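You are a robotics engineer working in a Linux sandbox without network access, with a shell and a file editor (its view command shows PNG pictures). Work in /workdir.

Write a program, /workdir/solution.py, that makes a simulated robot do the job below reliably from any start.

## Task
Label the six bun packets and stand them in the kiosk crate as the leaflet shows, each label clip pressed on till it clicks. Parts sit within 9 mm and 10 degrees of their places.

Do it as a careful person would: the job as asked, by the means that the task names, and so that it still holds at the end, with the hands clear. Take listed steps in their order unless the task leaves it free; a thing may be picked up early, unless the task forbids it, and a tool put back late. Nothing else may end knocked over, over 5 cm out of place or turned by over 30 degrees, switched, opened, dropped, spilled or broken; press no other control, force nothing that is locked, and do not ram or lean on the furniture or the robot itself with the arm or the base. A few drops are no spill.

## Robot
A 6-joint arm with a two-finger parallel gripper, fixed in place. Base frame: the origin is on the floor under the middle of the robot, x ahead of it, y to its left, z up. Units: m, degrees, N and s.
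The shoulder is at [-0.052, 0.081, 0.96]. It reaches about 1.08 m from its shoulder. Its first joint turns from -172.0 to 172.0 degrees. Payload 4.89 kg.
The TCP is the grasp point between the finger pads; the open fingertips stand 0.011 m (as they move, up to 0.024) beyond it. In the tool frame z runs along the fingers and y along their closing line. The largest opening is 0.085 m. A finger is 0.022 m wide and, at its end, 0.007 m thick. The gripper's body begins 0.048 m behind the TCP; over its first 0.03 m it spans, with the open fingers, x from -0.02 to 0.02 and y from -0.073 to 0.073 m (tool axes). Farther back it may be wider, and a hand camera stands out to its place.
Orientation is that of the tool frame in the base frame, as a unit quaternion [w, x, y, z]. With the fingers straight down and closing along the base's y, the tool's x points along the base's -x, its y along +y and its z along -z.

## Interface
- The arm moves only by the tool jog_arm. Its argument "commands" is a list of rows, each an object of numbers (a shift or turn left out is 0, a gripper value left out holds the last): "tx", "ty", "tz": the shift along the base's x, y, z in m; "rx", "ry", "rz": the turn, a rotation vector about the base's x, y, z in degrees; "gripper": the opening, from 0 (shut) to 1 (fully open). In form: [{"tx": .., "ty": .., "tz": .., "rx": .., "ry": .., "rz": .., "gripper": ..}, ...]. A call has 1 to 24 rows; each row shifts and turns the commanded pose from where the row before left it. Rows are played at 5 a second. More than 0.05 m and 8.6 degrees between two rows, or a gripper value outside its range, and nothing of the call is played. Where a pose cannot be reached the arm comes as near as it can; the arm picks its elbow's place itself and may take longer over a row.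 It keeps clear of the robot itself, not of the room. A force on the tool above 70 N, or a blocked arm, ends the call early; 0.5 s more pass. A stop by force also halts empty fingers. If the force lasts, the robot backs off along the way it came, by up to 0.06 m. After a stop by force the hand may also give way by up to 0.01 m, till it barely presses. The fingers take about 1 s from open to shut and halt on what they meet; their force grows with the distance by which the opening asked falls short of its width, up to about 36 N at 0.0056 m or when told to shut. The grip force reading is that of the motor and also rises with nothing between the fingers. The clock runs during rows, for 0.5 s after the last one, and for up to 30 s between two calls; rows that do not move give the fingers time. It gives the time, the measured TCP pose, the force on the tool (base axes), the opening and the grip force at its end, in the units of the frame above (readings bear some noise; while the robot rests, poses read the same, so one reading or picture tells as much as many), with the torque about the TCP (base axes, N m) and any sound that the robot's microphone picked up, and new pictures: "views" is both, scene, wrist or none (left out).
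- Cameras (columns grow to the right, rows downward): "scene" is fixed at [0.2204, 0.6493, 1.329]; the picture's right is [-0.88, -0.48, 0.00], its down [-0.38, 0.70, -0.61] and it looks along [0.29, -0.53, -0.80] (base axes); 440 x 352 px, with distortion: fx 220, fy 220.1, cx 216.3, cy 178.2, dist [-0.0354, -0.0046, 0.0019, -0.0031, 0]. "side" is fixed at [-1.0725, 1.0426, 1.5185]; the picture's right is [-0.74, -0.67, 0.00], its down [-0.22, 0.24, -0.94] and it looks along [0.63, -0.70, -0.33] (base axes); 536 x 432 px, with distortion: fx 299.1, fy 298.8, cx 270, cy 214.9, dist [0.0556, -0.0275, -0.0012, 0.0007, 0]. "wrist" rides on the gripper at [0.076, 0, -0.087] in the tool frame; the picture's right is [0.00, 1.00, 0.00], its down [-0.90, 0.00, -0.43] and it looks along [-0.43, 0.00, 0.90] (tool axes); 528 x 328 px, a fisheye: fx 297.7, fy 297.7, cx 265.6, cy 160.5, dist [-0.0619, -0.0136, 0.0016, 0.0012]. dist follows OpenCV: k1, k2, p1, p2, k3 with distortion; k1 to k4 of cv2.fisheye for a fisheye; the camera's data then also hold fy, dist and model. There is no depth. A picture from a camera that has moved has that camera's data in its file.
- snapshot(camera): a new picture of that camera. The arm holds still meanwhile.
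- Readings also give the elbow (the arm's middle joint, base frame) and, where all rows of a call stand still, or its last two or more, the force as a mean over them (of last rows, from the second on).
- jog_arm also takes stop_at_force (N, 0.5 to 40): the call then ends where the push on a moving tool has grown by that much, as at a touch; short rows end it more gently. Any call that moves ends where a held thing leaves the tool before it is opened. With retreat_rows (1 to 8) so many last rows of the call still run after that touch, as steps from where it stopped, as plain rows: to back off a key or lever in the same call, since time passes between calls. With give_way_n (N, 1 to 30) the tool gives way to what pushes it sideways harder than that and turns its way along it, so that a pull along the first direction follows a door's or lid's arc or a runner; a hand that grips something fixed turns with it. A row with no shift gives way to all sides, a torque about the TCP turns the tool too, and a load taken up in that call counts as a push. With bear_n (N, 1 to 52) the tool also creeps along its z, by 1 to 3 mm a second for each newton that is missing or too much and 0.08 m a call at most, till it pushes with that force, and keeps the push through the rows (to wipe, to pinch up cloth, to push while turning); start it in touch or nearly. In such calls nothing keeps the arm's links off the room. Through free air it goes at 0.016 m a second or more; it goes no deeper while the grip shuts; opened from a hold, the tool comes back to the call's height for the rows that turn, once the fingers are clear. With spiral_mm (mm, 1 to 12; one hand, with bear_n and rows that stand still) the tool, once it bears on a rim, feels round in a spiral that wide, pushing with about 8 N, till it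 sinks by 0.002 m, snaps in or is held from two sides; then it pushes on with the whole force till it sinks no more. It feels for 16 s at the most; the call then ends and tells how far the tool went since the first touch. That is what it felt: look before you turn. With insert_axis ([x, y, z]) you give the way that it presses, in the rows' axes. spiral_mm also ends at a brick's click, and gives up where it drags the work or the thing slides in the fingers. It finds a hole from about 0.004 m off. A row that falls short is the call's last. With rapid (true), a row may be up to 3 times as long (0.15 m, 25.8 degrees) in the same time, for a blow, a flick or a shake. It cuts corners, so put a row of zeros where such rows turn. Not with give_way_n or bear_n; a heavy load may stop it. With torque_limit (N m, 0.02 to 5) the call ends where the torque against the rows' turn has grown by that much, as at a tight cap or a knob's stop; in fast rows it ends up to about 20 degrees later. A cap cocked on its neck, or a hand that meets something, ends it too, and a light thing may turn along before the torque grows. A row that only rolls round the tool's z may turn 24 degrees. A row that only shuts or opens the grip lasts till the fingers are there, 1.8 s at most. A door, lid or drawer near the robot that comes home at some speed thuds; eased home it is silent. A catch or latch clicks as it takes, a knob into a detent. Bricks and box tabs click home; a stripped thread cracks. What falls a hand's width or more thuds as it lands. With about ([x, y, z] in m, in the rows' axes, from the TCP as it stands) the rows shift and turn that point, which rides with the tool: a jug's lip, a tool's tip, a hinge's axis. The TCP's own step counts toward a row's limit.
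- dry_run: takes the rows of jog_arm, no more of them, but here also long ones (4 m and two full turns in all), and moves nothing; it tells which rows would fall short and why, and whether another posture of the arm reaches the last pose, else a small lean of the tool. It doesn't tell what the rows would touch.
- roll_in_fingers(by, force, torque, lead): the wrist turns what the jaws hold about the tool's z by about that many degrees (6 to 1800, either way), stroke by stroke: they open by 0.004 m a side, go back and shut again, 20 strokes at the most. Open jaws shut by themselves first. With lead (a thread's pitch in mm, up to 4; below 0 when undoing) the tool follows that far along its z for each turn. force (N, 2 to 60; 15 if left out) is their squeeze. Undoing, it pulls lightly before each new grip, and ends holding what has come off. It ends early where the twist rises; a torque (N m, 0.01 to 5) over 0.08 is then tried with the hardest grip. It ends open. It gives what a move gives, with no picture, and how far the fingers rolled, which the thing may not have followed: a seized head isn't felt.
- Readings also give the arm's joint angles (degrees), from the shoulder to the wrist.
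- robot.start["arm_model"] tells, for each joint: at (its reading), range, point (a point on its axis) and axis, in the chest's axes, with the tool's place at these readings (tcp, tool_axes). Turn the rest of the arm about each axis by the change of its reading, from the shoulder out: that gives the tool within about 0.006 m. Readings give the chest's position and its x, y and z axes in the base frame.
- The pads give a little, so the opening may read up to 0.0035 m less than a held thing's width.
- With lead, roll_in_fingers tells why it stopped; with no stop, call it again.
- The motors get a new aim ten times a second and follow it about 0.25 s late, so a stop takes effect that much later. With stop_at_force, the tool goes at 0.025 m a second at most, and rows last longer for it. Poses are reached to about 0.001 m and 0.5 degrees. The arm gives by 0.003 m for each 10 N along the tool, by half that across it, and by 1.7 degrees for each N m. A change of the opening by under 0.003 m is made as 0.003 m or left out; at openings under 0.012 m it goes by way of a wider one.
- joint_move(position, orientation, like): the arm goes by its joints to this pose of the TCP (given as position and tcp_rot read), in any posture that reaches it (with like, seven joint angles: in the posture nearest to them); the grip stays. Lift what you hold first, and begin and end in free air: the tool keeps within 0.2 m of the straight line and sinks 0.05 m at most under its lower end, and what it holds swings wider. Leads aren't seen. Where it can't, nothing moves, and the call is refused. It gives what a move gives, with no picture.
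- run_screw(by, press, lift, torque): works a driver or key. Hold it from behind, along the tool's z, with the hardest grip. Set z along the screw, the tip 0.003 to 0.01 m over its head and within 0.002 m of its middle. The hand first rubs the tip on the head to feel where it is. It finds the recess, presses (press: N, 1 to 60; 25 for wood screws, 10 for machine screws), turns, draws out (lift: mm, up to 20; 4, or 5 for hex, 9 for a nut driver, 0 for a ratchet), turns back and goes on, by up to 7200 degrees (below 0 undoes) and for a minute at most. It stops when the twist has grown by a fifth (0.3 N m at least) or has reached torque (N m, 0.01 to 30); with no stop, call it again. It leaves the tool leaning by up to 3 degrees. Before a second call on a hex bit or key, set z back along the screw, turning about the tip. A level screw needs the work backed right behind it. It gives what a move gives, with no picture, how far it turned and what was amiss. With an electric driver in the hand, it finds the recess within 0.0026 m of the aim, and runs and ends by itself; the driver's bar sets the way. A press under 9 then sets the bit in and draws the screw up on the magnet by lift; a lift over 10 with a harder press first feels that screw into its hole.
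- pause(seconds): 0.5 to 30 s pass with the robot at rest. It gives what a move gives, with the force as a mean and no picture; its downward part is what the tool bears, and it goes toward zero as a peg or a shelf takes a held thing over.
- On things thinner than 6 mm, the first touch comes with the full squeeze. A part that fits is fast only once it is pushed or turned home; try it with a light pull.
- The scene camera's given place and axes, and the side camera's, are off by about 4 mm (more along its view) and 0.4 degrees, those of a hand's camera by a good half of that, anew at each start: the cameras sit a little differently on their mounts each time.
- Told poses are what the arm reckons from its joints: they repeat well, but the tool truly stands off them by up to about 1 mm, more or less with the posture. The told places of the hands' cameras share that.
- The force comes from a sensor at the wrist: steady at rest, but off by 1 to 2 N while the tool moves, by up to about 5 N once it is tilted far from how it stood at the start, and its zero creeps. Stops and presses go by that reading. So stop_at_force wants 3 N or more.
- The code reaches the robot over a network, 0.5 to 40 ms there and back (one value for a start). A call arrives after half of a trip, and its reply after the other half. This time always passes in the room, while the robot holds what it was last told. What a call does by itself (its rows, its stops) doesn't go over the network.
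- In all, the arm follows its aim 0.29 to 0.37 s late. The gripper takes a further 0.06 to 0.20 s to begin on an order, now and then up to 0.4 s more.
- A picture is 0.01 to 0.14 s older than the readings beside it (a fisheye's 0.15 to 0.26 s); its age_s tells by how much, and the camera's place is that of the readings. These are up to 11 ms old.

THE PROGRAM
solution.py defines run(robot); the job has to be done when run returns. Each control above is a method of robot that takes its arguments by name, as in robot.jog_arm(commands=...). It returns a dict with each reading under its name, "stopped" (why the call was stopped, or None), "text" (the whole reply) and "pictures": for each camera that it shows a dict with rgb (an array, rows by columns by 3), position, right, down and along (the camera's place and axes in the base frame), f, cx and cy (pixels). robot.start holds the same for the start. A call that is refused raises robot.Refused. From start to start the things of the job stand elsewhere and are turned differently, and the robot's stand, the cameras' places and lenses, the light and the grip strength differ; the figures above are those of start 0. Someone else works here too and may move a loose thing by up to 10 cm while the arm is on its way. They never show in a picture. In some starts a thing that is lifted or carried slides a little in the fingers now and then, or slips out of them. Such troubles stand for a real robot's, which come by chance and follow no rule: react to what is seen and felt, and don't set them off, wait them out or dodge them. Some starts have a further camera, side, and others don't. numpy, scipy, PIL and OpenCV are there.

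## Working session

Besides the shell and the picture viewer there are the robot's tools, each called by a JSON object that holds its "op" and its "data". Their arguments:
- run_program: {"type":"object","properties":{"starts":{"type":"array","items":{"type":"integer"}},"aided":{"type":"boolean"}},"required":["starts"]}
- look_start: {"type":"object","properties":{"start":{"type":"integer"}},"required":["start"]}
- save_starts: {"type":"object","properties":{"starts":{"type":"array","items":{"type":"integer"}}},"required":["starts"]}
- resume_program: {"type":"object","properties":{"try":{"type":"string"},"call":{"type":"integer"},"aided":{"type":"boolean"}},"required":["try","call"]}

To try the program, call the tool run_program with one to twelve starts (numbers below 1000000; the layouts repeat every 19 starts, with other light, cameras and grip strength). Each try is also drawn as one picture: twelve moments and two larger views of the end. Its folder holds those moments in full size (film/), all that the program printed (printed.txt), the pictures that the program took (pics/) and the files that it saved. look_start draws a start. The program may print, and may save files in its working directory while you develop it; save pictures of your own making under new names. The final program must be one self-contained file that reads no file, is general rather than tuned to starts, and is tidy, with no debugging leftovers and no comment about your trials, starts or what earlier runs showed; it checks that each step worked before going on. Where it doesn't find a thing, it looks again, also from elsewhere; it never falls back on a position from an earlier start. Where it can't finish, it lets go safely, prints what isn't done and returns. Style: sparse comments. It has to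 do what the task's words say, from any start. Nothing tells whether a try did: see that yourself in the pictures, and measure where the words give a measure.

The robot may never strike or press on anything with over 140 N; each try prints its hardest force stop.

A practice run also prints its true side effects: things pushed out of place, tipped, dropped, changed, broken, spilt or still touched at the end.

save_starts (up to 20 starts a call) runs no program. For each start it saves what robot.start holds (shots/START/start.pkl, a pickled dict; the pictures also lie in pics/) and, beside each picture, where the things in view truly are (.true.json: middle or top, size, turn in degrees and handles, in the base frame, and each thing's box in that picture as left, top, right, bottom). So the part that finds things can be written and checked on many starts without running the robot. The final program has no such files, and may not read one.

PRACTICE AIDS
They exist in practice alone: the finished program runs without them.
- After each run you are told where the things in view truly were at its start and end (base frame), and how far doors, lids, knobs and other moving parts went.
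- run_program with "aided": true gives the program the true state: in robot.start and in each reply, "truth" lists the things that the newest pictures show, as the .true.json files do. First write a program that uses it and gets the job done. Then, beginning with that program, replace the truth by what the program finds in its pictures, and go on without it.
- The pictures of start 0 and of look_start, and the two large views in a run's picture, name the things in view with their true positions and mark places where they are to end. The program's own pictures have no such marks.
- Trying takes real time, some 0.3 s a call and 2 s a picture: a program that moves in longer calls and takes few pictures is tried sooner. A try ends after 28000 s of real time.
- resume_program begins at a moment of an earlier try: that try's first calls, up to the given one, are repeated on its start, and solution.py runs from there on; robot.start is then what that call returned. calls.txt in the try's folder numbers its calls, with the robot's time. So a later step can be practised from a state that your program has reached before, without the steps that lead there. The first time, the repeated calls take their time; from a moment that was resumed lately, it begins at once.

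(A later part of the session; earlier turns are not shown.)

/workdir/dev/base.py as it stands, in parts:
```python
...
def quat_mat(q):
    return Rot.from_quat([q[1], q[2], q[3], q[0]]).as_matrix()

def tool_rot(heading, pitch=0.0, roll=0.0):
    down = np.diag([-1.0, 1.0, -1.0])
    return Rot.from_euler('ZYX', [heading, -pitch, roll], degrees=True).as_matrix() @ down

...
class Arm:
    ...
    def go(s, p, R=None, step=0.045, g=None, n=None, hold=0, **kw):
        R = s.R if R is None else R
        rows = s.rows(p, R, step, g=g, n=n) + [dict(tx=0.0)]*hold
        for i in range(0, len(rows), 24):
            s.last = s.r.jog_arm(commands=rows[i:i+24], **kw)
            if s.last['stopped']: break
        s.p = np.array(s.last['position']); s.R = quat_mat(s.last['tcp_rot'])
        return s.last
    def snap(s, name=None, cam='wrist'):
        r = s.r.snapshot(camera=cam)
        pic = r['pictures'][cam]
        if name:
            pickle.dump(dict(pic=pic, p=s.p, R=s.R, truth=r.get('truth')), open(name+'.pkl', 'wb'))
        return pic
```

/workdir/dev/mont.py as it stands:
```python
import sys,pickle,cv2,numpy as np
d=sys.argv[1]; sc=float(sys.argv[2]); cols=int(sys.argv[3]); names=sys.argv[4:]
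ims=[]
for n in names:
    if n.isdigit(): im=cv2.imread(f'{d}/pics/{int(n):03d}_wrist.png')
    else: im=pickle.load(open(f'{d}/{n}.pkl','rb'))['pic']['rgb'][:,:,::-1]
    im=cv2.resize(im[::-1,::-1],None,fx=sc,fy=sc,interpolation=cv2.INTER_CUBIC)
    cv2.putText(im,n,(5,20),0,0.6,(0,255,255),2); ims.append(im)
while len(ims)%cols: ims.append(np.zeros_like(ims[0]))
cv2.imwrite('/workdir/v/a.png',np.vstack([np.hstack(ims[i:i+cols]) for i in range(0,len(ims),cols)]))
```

View /workdir/v/b.png

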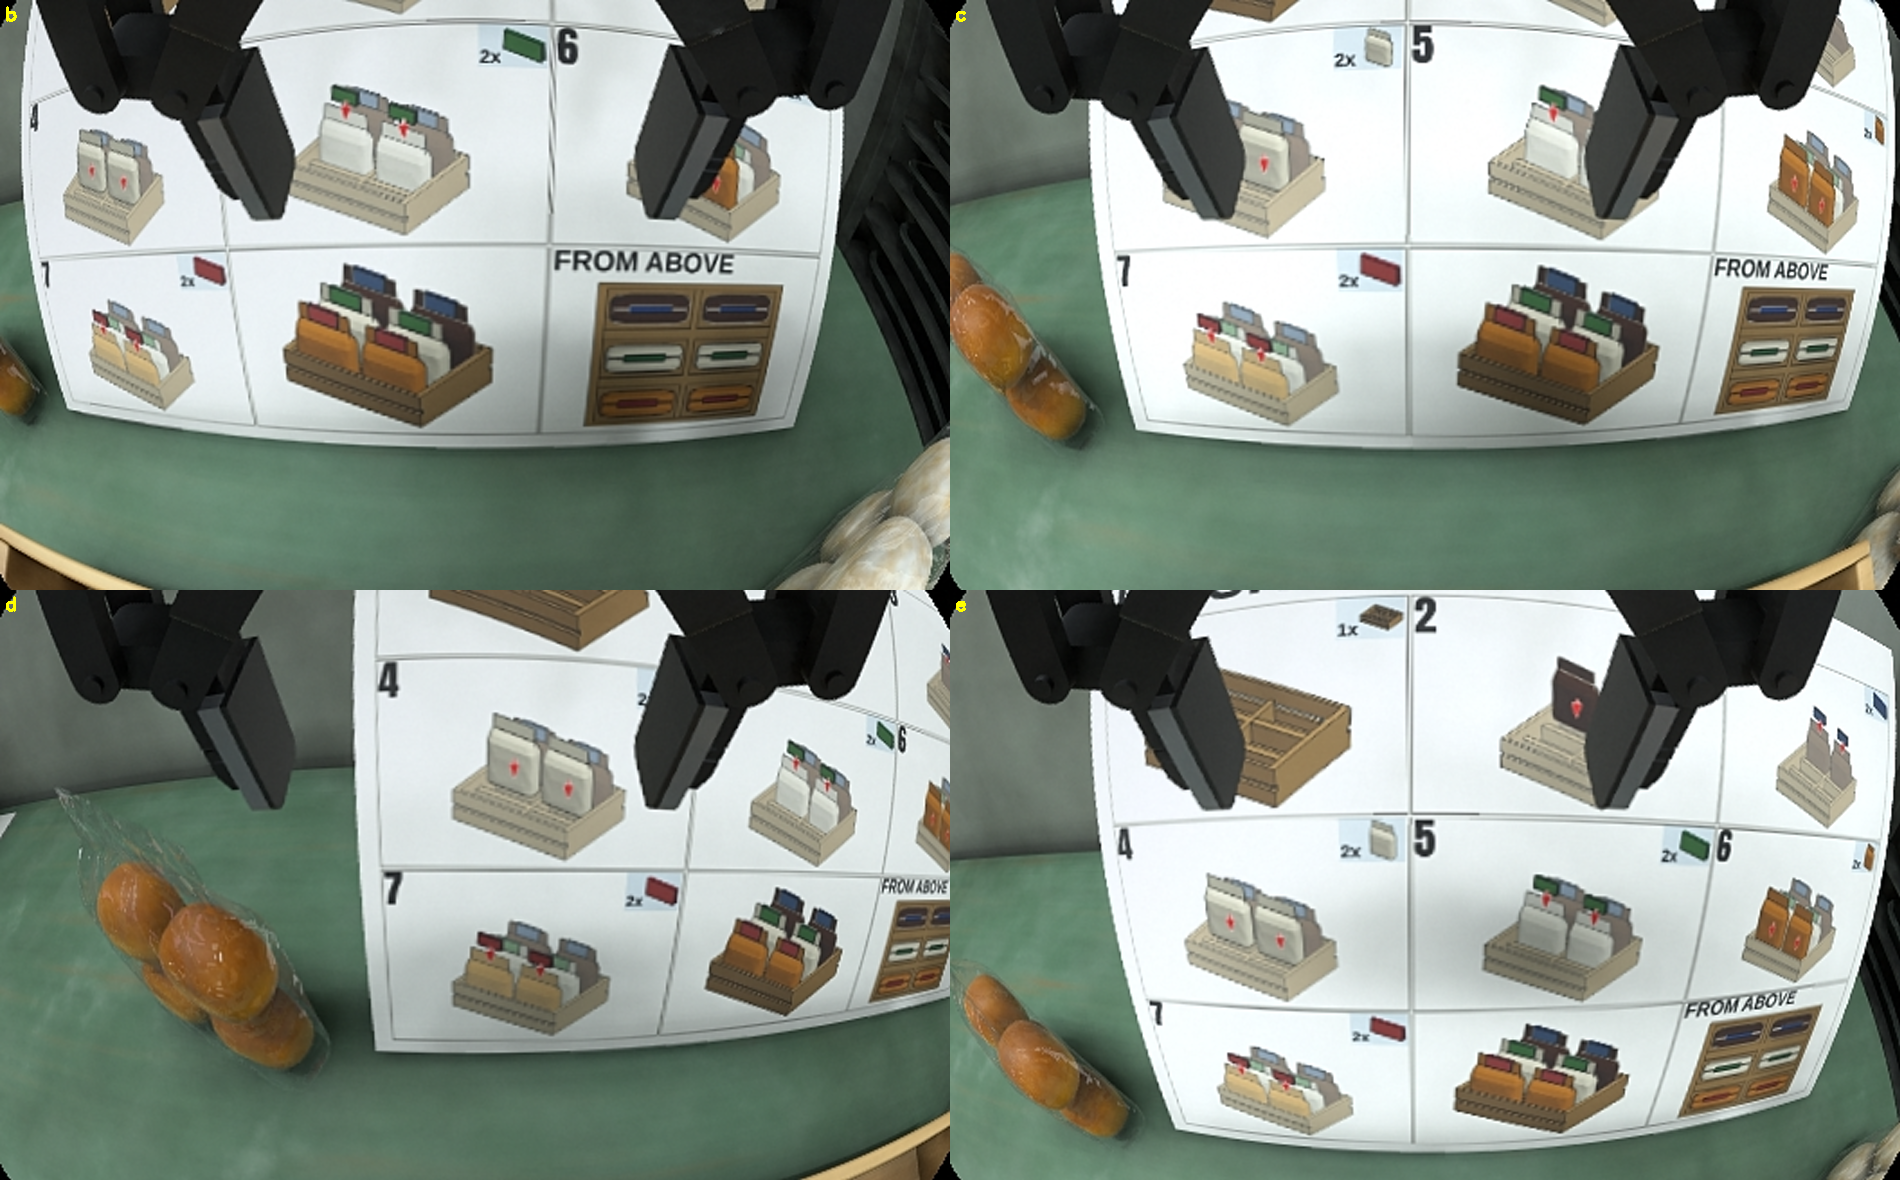

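View /workdir/v/a.png

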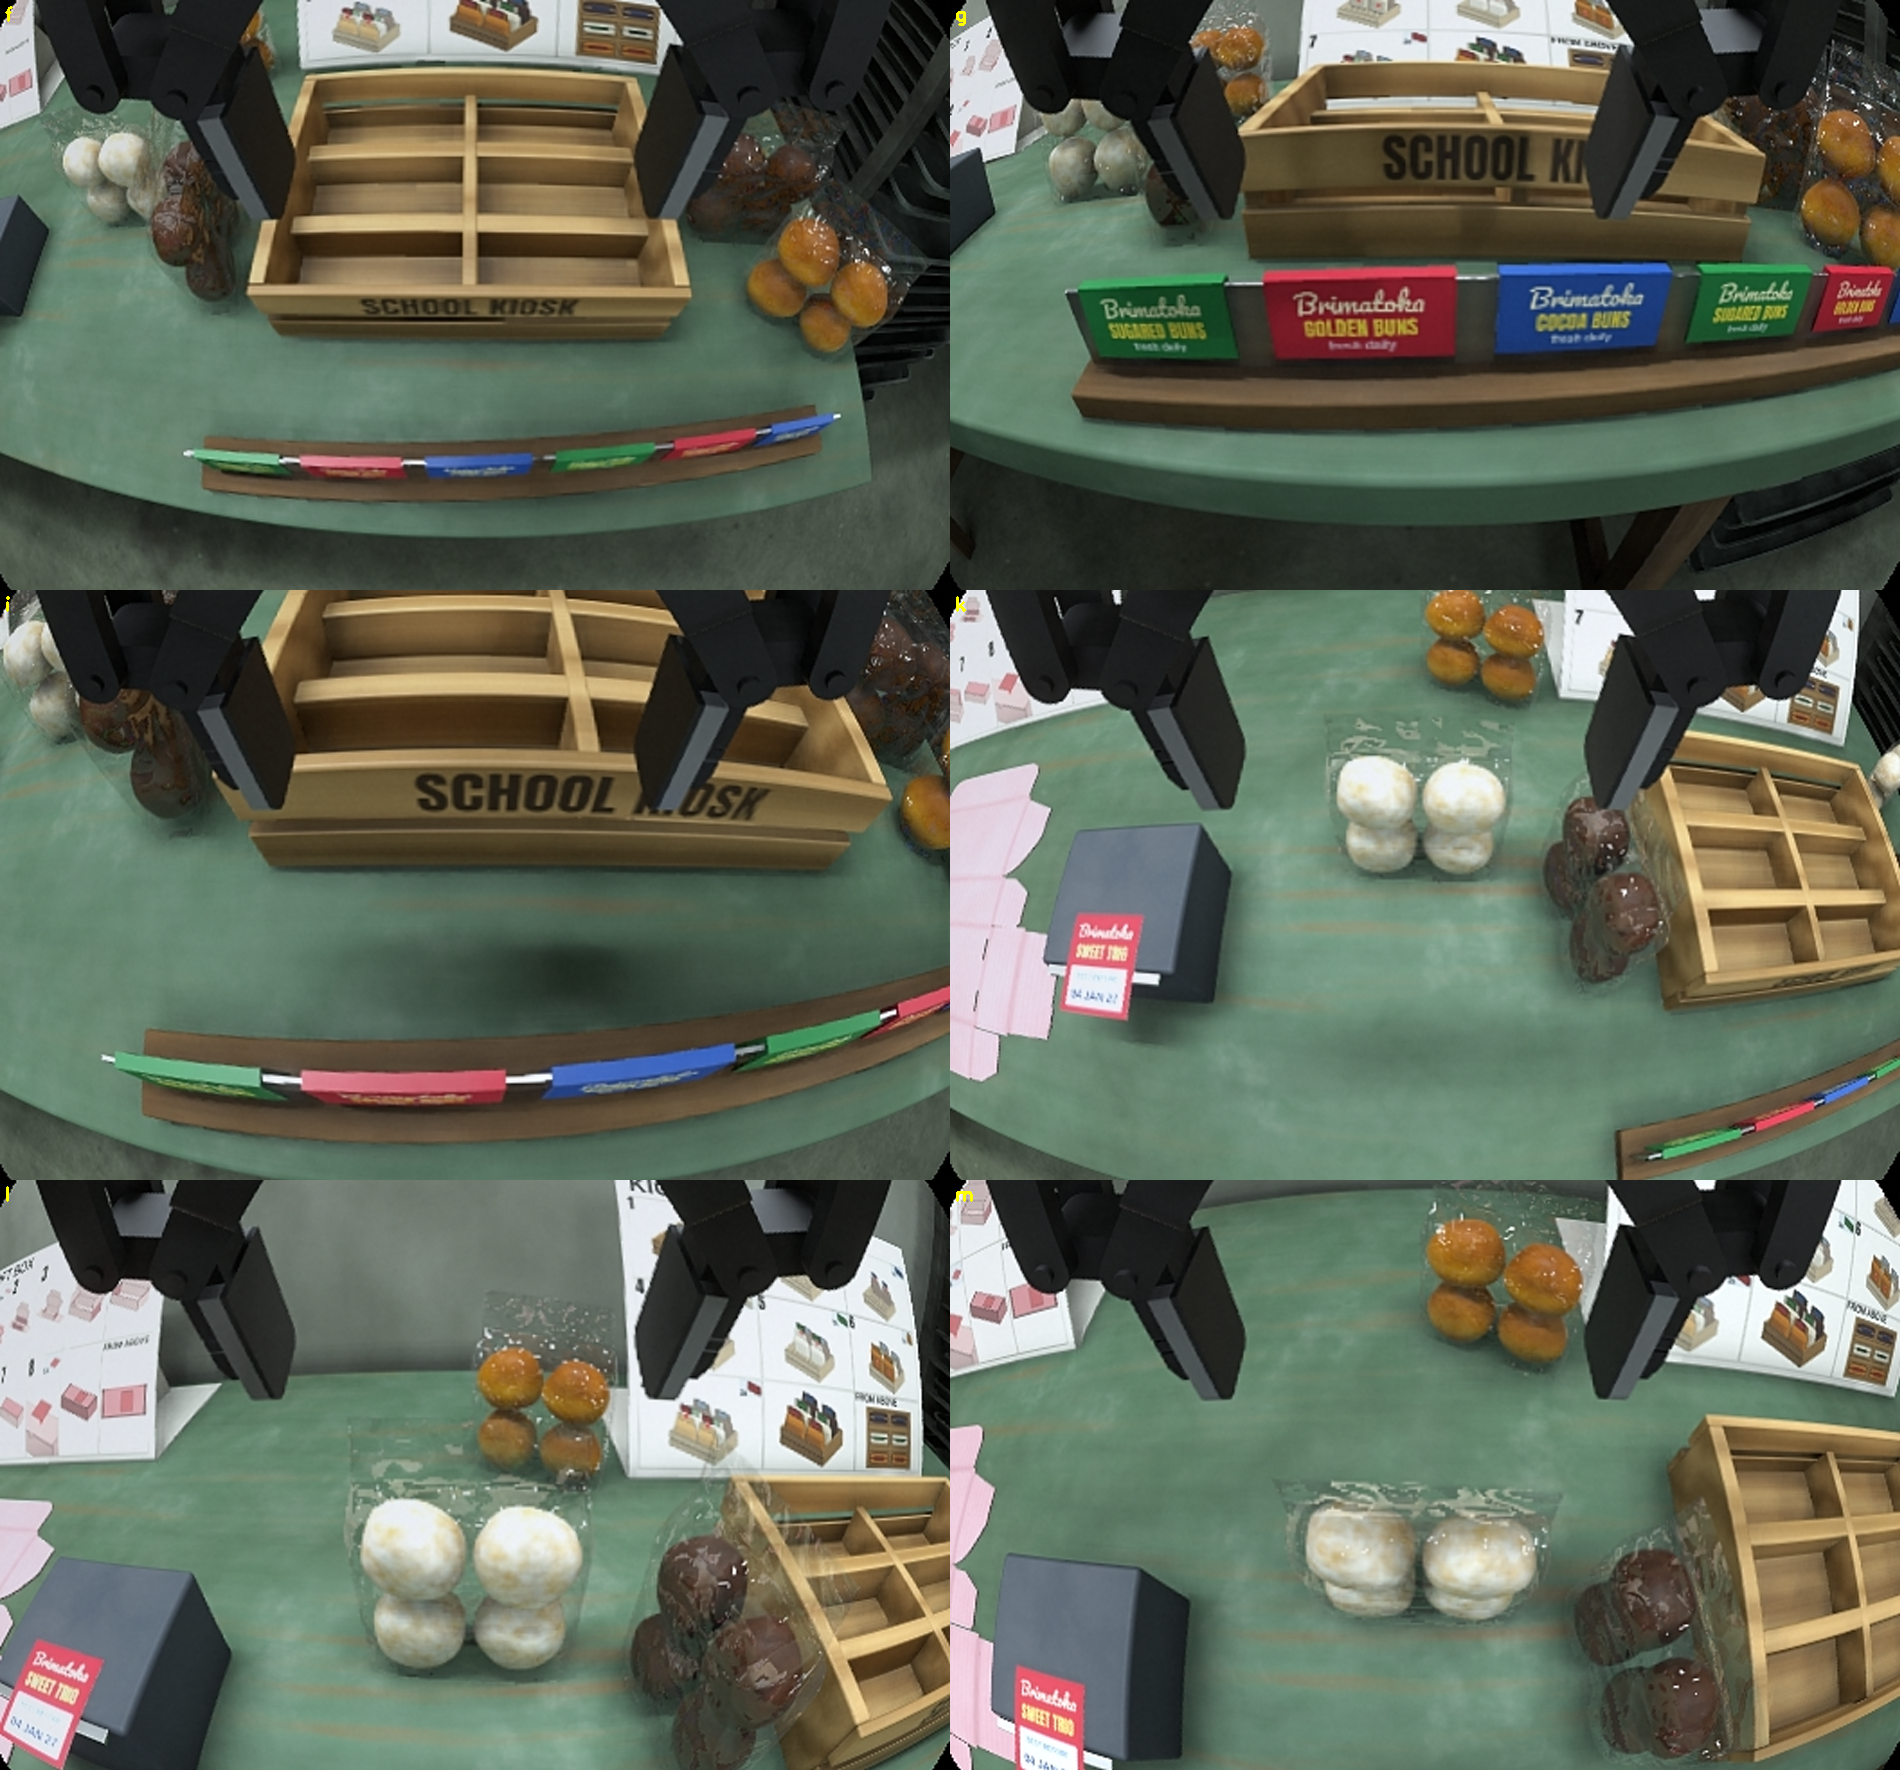

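```bash
cd /workdir; cat > dev/kin.py <<'EOF'
import numpy as np, pickle, json
from scipy.spatial.transform import Rotation as Rot
B=np.array([0.06,0,0.96]); A2,A3,D4,D5,D6=0.425,0.392,0.127,0.1,0.242
def ik(p,R,flip=1):
    w=p-D6*R[:,2]-B
    r=np.hypot(w[0],w[1])
    if r<D4+1e-3: return None
    q1=np.arctan2(w[1],w[0])-np.arcsin(D4/r)
    f=np.array([np.cos(q1),np.sin(q1),0]); l=np.array([-np.sin(q1),np.cos(q1),0])
    d=np.cross(R[:,2],l); s=np.linalg.norm(d); d=flip*d/s
    e=w-D4*l-D5*d
    x,z=e@f,e[2]; L=np.hypot(x,z)
    c=(L*L-A2*A2-A3*A3)/(2*A2*A3)
    q4=np.arccos(np.clip(c,-1,1))
    q2=np.arctan2(x,z)-np.arctan2(A3*np.sin(q4),A2+A3*np.cos(q4))
    q5=q2+q4+np.pi/2-np.arctan2(d@f,d[2])
    q6=np.arctan2(flip*s,R[:,2]@l)
    return np.degrees([q1,q2,q4,q5,q6]),A2+A3-L
def layouts():
    out=[]
    for i in range(19):
        d={}
        for c in ['scene','wrist','side']:
            for t in json.load(open(f'/workdir/shots/{i}/pics/000_{c}.true.json'))['things']:
                d[(t['name'],tuple(t['centre']))]=t
        out.append(list(d.values()))
    return out
EOF
cat > dev/t1.py <<'EOF'
from kin import *
from base import *
s=pickle.load(open('/workdir/shots/0/start.pkl','rb'))
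print(ik(np.array(s['position']),quat_mat(s['tcp_rot'])),s['joint angles'])
print(ik(np.array([0.4704, 0.7919, 1.1221]),quat_mat([0.212, -0.674, 0.675, 0.213])),[47.9, 41.0, 0.0, 50.0, 118.4, 67.3, -36.4])
for i,L in enumerate(layouts()):
    for t in L:
        if 'bun packet' not in t['name']: continue
        c=np.array(t['centre']); c[2]=0.885
        r=c[:2]-B[:2]; D=np.linalg.norm(r); az=np.degrees(np.arctan2(r[1],r[0]))
        rel=(t['yaw']-az+90)%180-90
        if D<0.88: continue
        h=az+rel; u=np.array([np.cos(np.radians(h)),np.sin(np.radians(h)),0])
        res=[]
        for off in (0,0.04):
            m=[ik(c-off*u,tool_rot(h,th))[1] for th in range(0,91,5)]
            ok=[5*k for k,x in enumerate(m) if x>0.008]
            res.append((ok[0] if ok else None, round(max(m),3), 5*int(np.argmax(m))))
        print(i,t['name'][:5],round(D,3),'rel',round(rel),res)
EOF
cd dev; python3 t1.py
```

```text
(array([54.90616155, -0.86145092, 96.66929079, 95.87372058, 90.09376009]), np.float64(0.2733165591865182)) [54.1, -1.1, 0.0, 96.9, 95.9, 90.1, 54.1]
(array([ 48.3701108 ,  41.28165419,  49.48748013, 118.33889543,
        67.57468872]), np.float64(0.07488110888038857)) [47.9, 41.0, 0.0, 50.0, 118.4, 67.3, -36.4]
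0 golde 0.917 rel -81 [(25, np.float64(0.018), 60), (25, np.float64(0.015), 55)]
0 golde 0.984 rel -86 [(None, np.float64(-0.067), 40), (None, np.float64(-0.071), 20)]
0 sugar 1.041 rel 69 [(None, np.float64(-0.057), 80), (None, np.float64(-0.052), 75)]
1 golde 0.921 rel -47 [(10, np.float64(0.101), 55), (0, np.float64(0.124), 55)]
1 sugar 1.043 rel -42 [(None, np.float64(-0.01), 55), (45, np.float64(0.016), 55)]
1 cocoa 0.944 rel -61 [(25, np.float64(0.047), 55), (15, np.float64(0.061), 55)]
2 golde 0.887 rel -76 [(0, np.float64(0.062), 60), (0, np.float64(0.063), 60)]
2 golde 0.888 rel 53 [(0, np.float64(0.138), 65), (0, np.float64(0.157), 65)]
2 sugar 1.012 rel -42 [(45, np.float64(0.021), 55), (30, np.float64(0.047), 55)]
2 cocoa 0.938 rel -57 [(20, np.float64(0.061), 55), (10, np.float64(0.077), 55)]
3 golde 0.907 rel -32 [(5, np.float64(0.146), 60), (0, np.float64(0.177), 60)]
3 sugar 1.045 rel 12 [(40, np.float64(0.037), 65), (30, np.float64(0.077), 65)]
3 cocoa 0.964 rel -49 [(25, np.float64(0.053), 55), (15, np.float64(0.075), 55)]
4 sugar 1.054 rel 55 [(None, np.float64(-0.036), 65), (None, np.float64(-0.017), 65)]
4 cocoa 0.953 rel -65 [(35, np.float64(0.026), 55), (25, np.float64(0.037), 55)]
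4 cocoa 0.991 rel -49 [(40, np.float64(0.028), 55), (25, np.float64(0.05), 55)]
5 sugar 0.964 rel -29 [(20, np.float64(0.094), 60), (10, np.float64(0.127), 60)]
6 golde 0.891 rel -74 [(0, np.float64(0.062), 60), (0, np.float64(0.065), 60)]
6 sugar 0.95 rel -67 [(35, np.float64(0.025), 55), (25, np.float64(0.034), 55)]
6 cocoa 0.88 rel -55 [(0, np.float64(0.124), 55), (0, np.float64(0.141), 55)]
7 golde 0.886 rel 24 [(0, np.float64(0.189), 60), (0, np.float64(0.225), 60)]
7 sugar 0.975 rel 70 [(None, np.float64(0.002), 75), (None, np.float64(0.004), 70)]
7 cocoa 1.085 rel -68 [(None, np.float64(-0.112), 55), (None, np.float64(-0.103), 55)]
8 golde 0.907 rel -39 [(5, np.float64(0.131), 55), (0, np.float64(0.158), 55)]
8 sugar 1.031 rel -51 [(None, np.float64(-0.019), 55), (None, np.float64(0.002), 55)]
8 cocoa 0.976 rel -39 [(25, np.float64(0.062), 55), (15, np.float64(0.089), 55)]
9 golde 0.937 rel 58 [(20, np.float64(0.079), 65), (10, np.float64(0.095), 70)]
9 sugar 0.999 rel -60 [(None, np.float64(-0.005), 55), (50, np.float64(0.01), 55)]
9 cocoa 0.949 rel -46 [(20, np.float64(0.075), 55), (10, np.float64(0.099), 55)]
10 sugar 0.965 rel 76 [(None, np.float64(-0.016), 60), (None, np.float64(-0.017), 55)]
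10 cocoa 0.936 rel -53 [(15, np.float64(0.072), 55), (5, np.float64(0.09), 55)]
11 sugar 0.994 rel 71 [(None, np.float64(-0.018), 75), (None, np.float64(-0.017), 70)]
11 cocoa 0.926 rel -50 [(10, np.float64(0.089), 55), (5, np.float64(0.109), 55)]
12 golde 1.062 rel -42 [(None, np.float64(-0.029), 55), (None, np.float64(-0.003), 55)]
12 sugar 1.016 rel -43 [(50, np.float64(0.015), 55), (35, np.float64(0.04), 55)]
12 cocoa 0.967 rel -15 [(20, np.float64(0.11), 60), (10, np.float64(0.149), 60)]
13 golde 0.906 rel 0 [(5, np.float64(0.181), 65), (0, np.float64(0.222), 65)]
13 sugar 1.053 rel 4 [(45, np.float64(0.033), 65), (30, np.float64(0.073), 65)]
13 cocoa 0.989 rel -48 [(35, np.float64(0.03), 55), (25, np.float64(0.052), 55)]
14 sugar 0.919 rel -29 [(5, np.float64(0.139), 60), (0, np.float64(0.171), 60)]
15 sugar 0.975 rel 40 [(25, np.float64(0.074), 60), (15, np.float64(0.103), 60)]
15 sugar 0.893 rel -54 [(0, np.float64(0.112), 55), (0, np.float64(0.13), 55)]
15 cocoa 0.921 rel -58 [(10, np.float64(0.075), 55), (5, np.float64(0.09), 55)]
16 golde 0.915 rel -16 [(5, np.float64(0.162), 60), (0, np.float64(0.2), 60)]
16 sugar 1.053 rel 35 [(None, np.float64(0.004), 60), (40, np.float64(0.035), 60)]
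16 cocoa 1.052 rel -58 [(None, np.float64(-0.054), 55), (None, np.float64(-0.038), 55)]
17 golde 0.923 rel -26 [(10, np.float64(0.139), 60), (0, np.float64(0.173), 60)]
17 sugar 1.011 rel -85 [(None, np.float64(-0.091), 50), (None, np.float64(-0.095), 30)]
17 sugar 0.884 rel -10 [(0, np.float64(0.199), 65), (0, np.float64(0.238), 60)]
17 cocoa 1.042 rel -34 [(None, np.float64(0.007), 60), (35, np.float64(0.038), 60)]
18 sugar 1.046 rel -2 [(40, np.float64(0.04), 65), (30, np.float64(0.08), 65)]
18 cocoa 0.953 rel -58 [(25, np.float64(0.045), 55), (15, np.float64(0.06), 55)]
```

```bash
cd /workdir; cat > dev/cam.py <<'EOF'
import numpy as np, cv2, pickle
class View:
    def __init__(s, pic):
        s.rgb = np.ascontiguousarray(pic['rgb']); s.pos = np.array(pic['position'], float)
        u, _, vt = np.linalg.svd(np.array([pic['right'], pic['down'], pic['along']], float))
        s.R = u @ vt
        s.f = np.array([pic['f'], pic.get('fy', pic['f'])]); s.c = np.array([pic['cx'], pic['cy']])
        s.k = np.array(pic.get('dist', [0]*5), float); s.fish = pic.get('model') == 'fisheye'
    def project(s, P):
        q = (np.asarray(P, float) - s.pos) @ s.R.T
        if s.fish:
            r = np.hypot(q[..., 0], q[..., 1]) + 1e-12
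            t = np.minimum(np.arctan2(r, q[..., 2]), 1.6); t2 = t*t
            d = t*(1+t2*(s.k[0]+t2*(s.k[1]+t2*(s.k[2]+t2*s.k[3]))))
            return q[..., :2]*(d/r)[..., None]*s.f + s.c
        x, y = q[..., 0]/q[..., 2], q[..., 1]/q[..., 2]; r2 = x*x+y*y
        g = 1+r2*(s.k[0]+r2*(s.k[1]+r2*s.k[4]))
        return np.stack([x*g+2*s.k[2]*x*y+s.k[3]*(r2+2*x*x), y*g+s.k[2]*(r2+2*y*y)+2*s.k[3]*x*y], -1)*s.f+s.c
    def rays(s, px):
        n = (np.asarray(px, float)-s.c)/s.f
        d = np.linalg.norm(n, axis=-1)+1e-12; t = d.copy()
        for _ in range(8):
            t2 = t*t; t = d/(1+t2*(s.k[0]+t2*(s.k[1]+t2*(s.k[2]+t2*s.k[3]))))
        return np.concatenate([n*(np.sin(t)/d)[..., None], np.cos(t)[..., None]], -1) @ s.R
    def plane(s, o, a, b, na, nb, res):
        A, Bb = np.meshgrid((np.arange(na)-na/2+.5)*res, (np.arange(nb)-nb/2+.5)*res)
        px = s.project(np.array(o)+A[..., None]*a+Bb[..., None]*b).astype(np.float32)
        return cv2.remap(s.rgb, px[..., 0], px[..., 1], cv2.INTER_CUBIC)
def load(f):
    return View(pickle.load(open(f,'rb'))['pic'])
def grid(im,res,step=0.01):
    im=im.copy(); h,w=im.shape[:2]; ov=im.copy()
    for k in range(-60,61):
        x=int(round(w/2+k*step/res-.5)); y=int(round(h/2+k*step/res-.5))
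        c=(255,0,0) if k%5==0 else (0,255,255)
        cv2.line(ov,(x,0),(x,h),c,1); cv2.line(ov,(0,y),(w,y),c,1)
    return cv2.addWeighted(im,0.75,ov,0.25,0)
def save(ims,name='/workdir/v/a.png',cols=2):
    H=max(i.shape[0] for i in ims); W=max(i.shape[1] for i in ims)
    ims=[np.pad(i,((0,H-i.shape[0]),(0,W-i.shape[1]),(0,0))) for i in ims]
    while len(ims)%cols: ims.append(np.zeros_like(ims[0]))
    cv2.imwrite(name,np.vstack([np.hstack(ims[i:i+cols]) for i in range(0,len(ims),cols)])[:,:,::-1])
EOF
cat > dev/t2.py <<'EOF'
from cam import *
u = np.array([.7071, -.7071, 0]); v = np.array([.7071, .7071, 0]); z=np.array([0,0,1.])
ims=[]
for n,h in (('a',0.812),('j',0.812),('a',0.79),('j',0.79)):
    V=load(f'/workdir/runs/004_start14/{n}.pkl')
    ims.append(grid(V.plane([0.728,0.255,h],u,-v,800,600,0.0004),0.0004))
save(ims)
y=np.radians(-48); a=np.array([np.cos(y),np.sin(y),0])
ims=[]
for n in 'kl':
    V=load(f'/workdir/runs/004_start14/{n}.pkl')
    ims.append(grid(V.plane([0.511,0.498,0.82],a,-z,600,720,0.00025),0.00025))
save(ims,'/workdir/v/b.png')
EOF
cd dev; python3 t2.py
```

```text
(no output)
```

View /workdir/v/a.png

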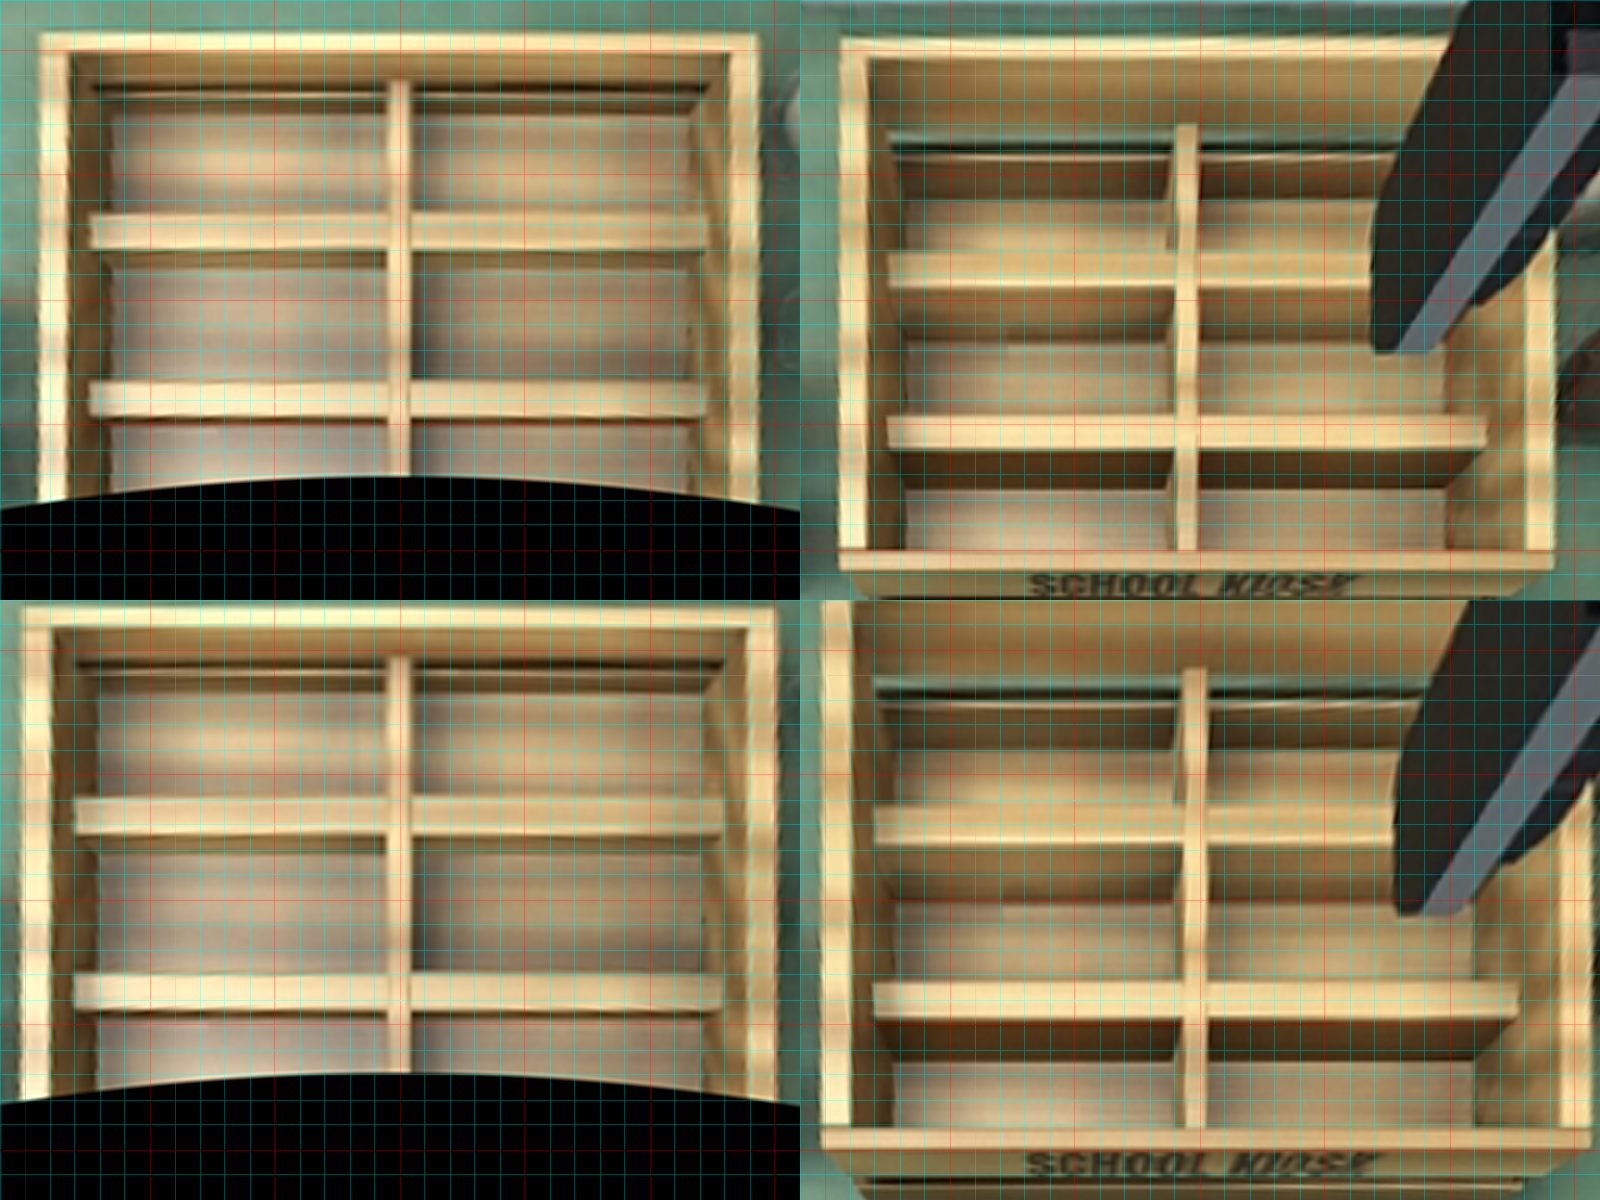

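View /workdir/v/b.png

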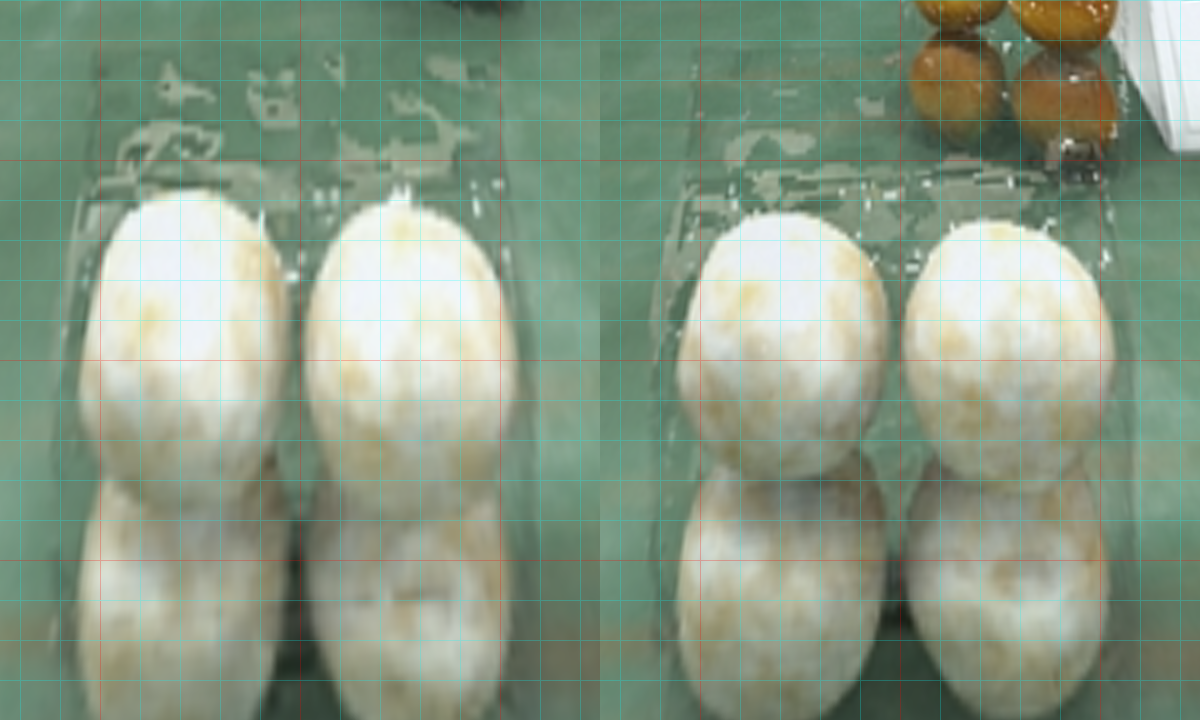

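```bash
cd /workdir
cat dev/base.py > solution.py; cat >> solution.py <<'EOF'

def run(robot):
    a = Arm(robot)
    def log(n):
        r=a.last; print(n, r['position'], r['wrist_force'], r.get('mean force'), r['torque'], r['grip_width'], r['grasp_force'], r['stopped'], [l for l in r['text'].split('\n') if 'sound' in l or 'click' in l])
    def grip(g):
        a.last = robot.jog_arm(commands=[dict(gripper=g)]); log('grip')
    C = np.array([0.728, 0.255, 0]); u = np.array([.7071, -.7071, 0]); v = np.array([.7071, .7071, 0]); z = np.array([0,0,1.])
    P = lambda x,y,h: C + x*u + y*v + h*z
    a.go([0.555,0.377,1.0], tool_rot(56), g=0.45); a.snap('a')
    a.go([0.555,0.377,0.897], hold=2); log('down'); a.snap('b')
    grip(0); print(a.last['text']); a.snap('c')
    a.go([0.555,0.377,1.08], hold=3); log('up'); a.snap('d')
    a.go(P(-0.069,0.072,1.08), tool_rot(-45), hold=3); log('over'); a.snap('e')
    a.go(P(-0.069,0.072,0.92), hold=3); log('in')
    a.go(P(-0.069,0.072,0.895), stop_at_force=4, step=0.003); log('touch'); print(a.last['text'])
    grip(0.3); a.snap('f')
    a.go(P(-0.069,0.072,1.0), hold=2); a.snap('g')
    a.go([0.588,0.106,1.0], tool_rot(-43), g=0.4)
    a.go([0.588,0.106,0.85], tool_rot(-43), hold=2); a.snap('h')
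    a.go([0.588,0.106,0.797], tool_rot(-43), hold=2); log('clip'); a.snap('i')
    grip(0)
    for k in range(6):
        a.go(a.p+[0,0,0.006], hold=2); log('lift')
    a.go([0.588,0.106,1.0], hold=2); a.snap('j')
    a.go(P(-0.069,0.072,1.0), tool_rot(-45), hold=2); a.snap('k')
    a.go(P(-0.069,0.072,0.95), tool_rot(-45), hold=2); a.snap('l')
    for k in range(24):
        a.last = robot.jog_arm(commands=[dict(tz=-0.002),dict(tz=0),dict(tz=0)]); log('press')
        if a.last['wrist_force'][2] > 40: break
    print(a.last['text'])
    a.p=np.array(a.last['position'])
    a.snap('m')
    grip(0.4)
    a.go(P(-0.069,0.072,1.0), hold=2); a.snap('n')
    a.go(P(-0.069,-0.05,1.0), tool_rot(45,20), hold=2); a.snap('o')
EOF
```

```text
(no output)
```

{"op": "run_program", "data": {"starts": [14], "aided": true}}

```text
start 14: the program ran to its end; ended at 77 s after 64 calls; force stops 0; side effects: none; picture: runs/005_start14/film.png
truly, at the start (base frame, m): golden bun packet middle [0.691, 0.596, 0.819], turned 111.0 degrees; golden bun packet middle [0.856, -0.004, 0.819], turned -81.0 degrees; sugared bun packet middle [0.962, 0.175, 0.819], turned -18.0 degrees; sugared bun packet middle [0.511, 0.498, 0.819], turned -48.0 degrees; cocoa bun packet middle [0.555, 0.377, 0.819], turned -124.0 degrees; cocoa bun packet middle [0.892, 0.09, 0.819], turned -47.0 degrees; red label clip middle [0.7, 0.003, 0.777], turned -43.0 degrees; red label clip middle [0.532, 0.157, 0.777], turned -43.0 degrees; green label clip middle [0.476, 0.208, 0.777], turned -43.0 degrees; green label clip middle [0.644, 0.054, 0.777], turned -43.0 degrees; blue label clip middle [0.588, 0.106, 0.777], turned -43.0 degrees; blue label clip middle [0.756, -0.049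, 0.777], turned -43.0 degrees; red sticker middle [0.281, 0.564, 0.815], turned -45.0 degrees; label feeder middle [0.315, 0.598, 0.777], turned -45.0 degrees; gift box right inner wall middle [0.187, 0.655, 0.741], turned to 0.0 degrees (shut 90.0, open 0.0); wooden kiosk crate middle [0.728, 0.255, 0.776], turned -45.0 degrees
truly, at the end (base frame, m): golden bun packet middle [0.691, 0.596, 0.819], turned 111.0 degrees; golden bun packet middle [0.856, -0.004, 0.819], turned -81.0 degrees; sugared bun packet middle [0.962, 0.175, 0.819], turned -18.0 degrees; sugared bun packet middle [0.511, 0.498, 0.819], turned -48.0 degrees; cocoa bun packet middle [0.73, 0.356, 0.827], turned 135.0 degrees; cocoa bun packet middle [0.892, 0.09, 0.819], turned -47.0 degrees; red label clip middle [0.7, 0.003, 0.777], turned -43.0 degrees; red label clip middle [0.532, 0.157, 0.777], turned -43.0 degrees; green label clip middle [0.476, 0.208, 0.777], turned -43.0 degrees; green label clip middle [0.644, 0.054, 0.777], turned -43.0 degrees; blue label clip middle [0.732, 0.354, 0.893], turned -45.0 degrees; blue label clip middle [0.756, -0.049, 0.777], turned -43.0 degrees; wooden kiosk crate middle [0.728, 0.255, 0.776], turned -45.0 degrees; label rail middle [0.616, 0.08, 0.765], turned -43.0 degrees; leaflet middle [0.956, 0.45, 0.873], turned -45.0 degrees
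truly, parts that move: gift box right inner wall turns from 90 (shut) to 0 (open) degrees: 0 at the start, 0 to 0 on the way, 0 at the end
, 0.1] [-0.16, 0.33, 0.26] [-0.06, -0.04, 0.01] 0.0084 21.3 None []
press [0.7307, 0.3548, 0.9339] [-0.1, -0.1, 0.3] [-0.06, -0.13, 0.5] [0.01, -0.02, 0.01] 0.0084 21.7 None []
press [0.7306, 0.3547, 0.9318] [0.5, 0.6, 0.3] [0.37, 0.46, 0.37] [-0.08, 0.06, 0.01] 0.0084 22.4 None []
press [0.7308, 0.3547, 0.93] [0.1, -0.3, -0.5] [0.19, 0.03, -0.28] [0.04, 0.02, 0.02] 0.0084 22.1 None []
press [0.7306, 0.3547, 0.9279] [-0.1, 0.0, 0.0] [-0.06, -0.02, 0.08] [-0.01, 0.0, -0.01] 0.0084 21.8 None []
press [0.7307, 0.3547, 0.926] [0.0, 0.2, 0.3] [-0.22, 0.32, 0.15] [-0.05, -0.01, 0.0] 0.0084 21.9 None []
press [0.7307, 0.3549, 0.9239] [-0.1, -0.3, -0.1] [-0.15, -0.08, -0.16] [0.03, -0.02, 0.01] 0.0084 21.7 None []
press [0.7307, 0.3545, 0.9219] [0.2, 0.3, 0.3] [-0.02, 0.24, 0.4] [-0.06, 0.02, 0.01] 0.0084 21.8 None []
press [0.7305, 0.3549, 0.9199] [-0.1, -0.1, 0.3] [-0.09, -0.08, 0.25] [0.0, -0.01, 0.02] 0.0084 21.9 None []
press [0.7307, 0.3549, 0.9179] [-0.3, 1.0, 0.3] [-0.4, 0.78, 0.49] [-0.14, -0.04, 0.01] 0.0084 21.5 None []
press [0.7307, 0.3546, 0.9159] [-0.3, 0.1, 0.4] [-0.28, 0.14, 0.41] [-0.03, -0.05, 0.01] 0.0084 21.6 None []
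press [0.7308, 0.3547, 0.9146] [-0.2, 0.4, 3.1] [-0.33, 0.42, 2.57] [-0.11, -0.06, 0.02] 0.0084 21.8 None []
press [0.7309, 0.3547, 0.9144] [-0.4, 0.3, 6.6] [-0.63, 0.44, 6.38] [-0.13, -0.03, 0.02] 0.0084 21.3 None []
press [0.7313, 0.3548, 0.9143] [-0.7, 0.5, 10.5] [-1.03, 0.2, 9.93] [-0.13, -0.03, 0.02] 0.0084 22.1 None []
press [0.7314, 0.3546, 0.9142] [-0.4, 0.6, 11.8] [-0.48, 0.96, 11.71] [-0.05, -0.06, 0.01] 0.0084 21.3 None []
press [0.7313, 0.3546, 0.9131] [-1.2, -0.6, 14.8] [-0.78, -0.58, 13.95] [0.03, 0.1, 0.01] 0.0084 21.8 None []
press [0.7313, 0.3544, 0.9131] [-1.0, 0.2, 17.8] [-1.16, 0.21, 17.77] [0.04, 0.09, 0.02] 0.0084 21.8 None []
press [0.7315, 0.3546, 0.9131] [-1.5, 0.0, 21.8] [-1.29, -0.99, 21.38] [0.04, 0.13, 0.01] 0.0084 22.2 None []
time: 69.5
position: [0.7315, 0.3546, 0.9131]
tcp_rot: [0.002, 0.382, 0.924, 0.001]
wrist_force: [-1.5, 0.0, 21.8]
mean force: [-1.29, -0.99, 21.38]
torque: [0.04, 0.13, 0.01]
grip_width: 0.0084
grasp_force: 22.2
joint angles: [17.7, 40.6, 0.0, 68.5, 109.3, 90.0, 62.6]
elbow: [0.3221, 0.0912, 1.2828]
joints allow a turn about the tool's z of: [110.0, -230.0]
chest position: [-0.0004, -0.0002, 0.9603]
chest axes: [[1.0, 0.0, 0.0006], [0.0, 1.0, 0.0002], [-0.0006, -0.0002, 1.0]]
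grip [0.7314, 0.3545, 0.9132] [0.6, -0.1, 0.5] [0.6, -0.13, 0.49] [0.0, 0.07, 0.02] 0.0343 0.0 None []
```

```bash
cd /workdir; head -42 runs/005_start14/printed.txt | cut -c1-170;  python3 dev/mont.py runs/005_start14 1.1 3 a b c d e f g h i j k l m n o
```

```text
down [0.5547, 0.3773, 0.8973] [0.3, -0.1, 0.6] [0.49, 0.31, 0.11] [0.01, 0.02, -0.01] 0.0385 0.0 None []
grip [0.5547, 0.3773, 0.8974] [0.4, 0.5, 0.8] [0.19, 0.26, 0.65] [-0.06, 0.04, -0.01] 0.0021 16.5 None []
time: 5.3
position: [0.5547, 0.3773, 0.8974]
tcp_rot: [0.001, -0.469, 0.883, 0.001]
wrist_force: [0.4, 0.5, 0.8]
mean force: [0.19, 0.26, 0.65]
torque: [-0.06, 0.04, -0.01]
grip_width: 0.0021
grasp_force: 16.5
joint angles: [24.9, 24.3, 0.0, 97.8, 122.2, 90.0, -31.2]
elbow: [0.216, 0.08, 1.347]
joints allow a turn about the tool's z of: [200.0, -140.0]
chest position: [0.0001, 0.0, 0.9603]
chest axes: [[1.0, 0.0, 0.0], [0.0, 1.0, 0.0], [0.0, 0.0, 1.0]]
up [0.5551, 0.3763, 1.0795] [-0.3, 0.7, -0.5] [-0.54, 0.52, -0.12] [-0.1, -0.06, -0.01] 0.0021 15.8 None []
over [0.7307, 0.3541, 1.0796] [-0.1, -0.2, -0.6] [-0.02, 0.11, -0.53] [0.0, -0.02, -0.01] 0.0021 16.4 None []
in [0.7297, 0.3547, 0.9204] [0.3, 0.6, -0.1] [0.6, 0.73, -0.56] [-0.09, 0.03, 0.0] 0.0021 16.3 None []
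touch [0.73, 0.3553, 0.9051] [0.9, -0.3, 0.9] None [-0.02, 0.03, 0.02] 0.0021 16.0 stopped in row 8: the force on the tool changed by as much as was asked; the commanded 
time: 15.6
position: [0.73, 0.3553, 0.9051]
tcp_rot: [0.0, 0.383, 0.924, 0.0]
wrist_force: [0.9, -0.3, 0.9]
torque: [-0.02, 0.03, 0.02]
grip_width: 0.0021
grasp_force: 16.0
joint angles: [17.7, 40.8, 0.0, 69.2, 110.0, 90.0, 62.7]
elbow: [0.323, 0.0909, 1.281]
joints allow a turn about the tool's z of: [110.0, -230.0]
chest position: [0.0001, 0.0, 0.9603]
chest axes: [[1.0, 0.0, 0.0], [0.0, 1.0, 0.0], [0.0, 0.0, 1.0]]
stopped in row 8: the force on the tool changed by as much as was asked; the commanded pose now lies on the row's line, as far along as the tool got
grip [0.73, 0.3553, 0.9051] [0.9, -0.2, 0.5] [0.55, 0.0, 0.57] [0.02, 0.12, 0.02] 0.0259 0.0 None []
clip [0.5879, 0.1061, 0.7973] [0.1, 0.2, 0.3] [0.5, 0.12, 0.13] [-0.04, 0.01, 0.01] 0.0339 0.2 None []
grip [0.5879, 0.1061, 0.7973] [0.2, 0.0, 0.4] [0.37, 0.14, 0.44] [-0.02, 0.01, 0.01] 0.0084 22.2 None []
lift [0.5878, 0.1062, 0.8034] [-0.2, -0.2, -0.5] [-0.41, -0.08, -0.46] [0.03, -0.03, -0.02] 0.0084 21.9 None []
lift [0.5874, 0.1062, 0.8093] [-0.1, 0.0, -0.9] [-0.11, 0.29, -0.45] [-0.01, -0.02, -0.01] 0.0084 21.8 None []
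lift [0.5875, 0.1063, 0.8153] [-0.2, 0.1, 0.2] [-0.06, 0.13, 0.11] [-0.03, -0.01, 0.0] 0.0084 22.0 None []
lift [0.5871, 0.1061, 0.8214] [-0.2, 0.1, -1.0] [-0.3, 0.16, -0.74] [-0.02, -0.05, 0.0] 0.0084 21.9 None []
lift [0.5874, 0.1063, 0.8272] [-0.5, 0.6, -0.1] [-0.54, 0.46, -0.08] [-0.09, -0.1, -0.03] 0.0084 21.8 None []
lift [0.5874, 0.1062, 0.8331] [-0.4, 0.0, -0.5] [-0.37, -0.06, -0.46] [-0.01, -0.08, -0.02] 0.0084 21.9 None []
press [0.7305, 0.3546, 0.9482] [0.1, 0.4, 0.0] [0.1, 0.18, 0.19] [-0.04, 0.01, 0.01] 0.0084 21.8 None []
```

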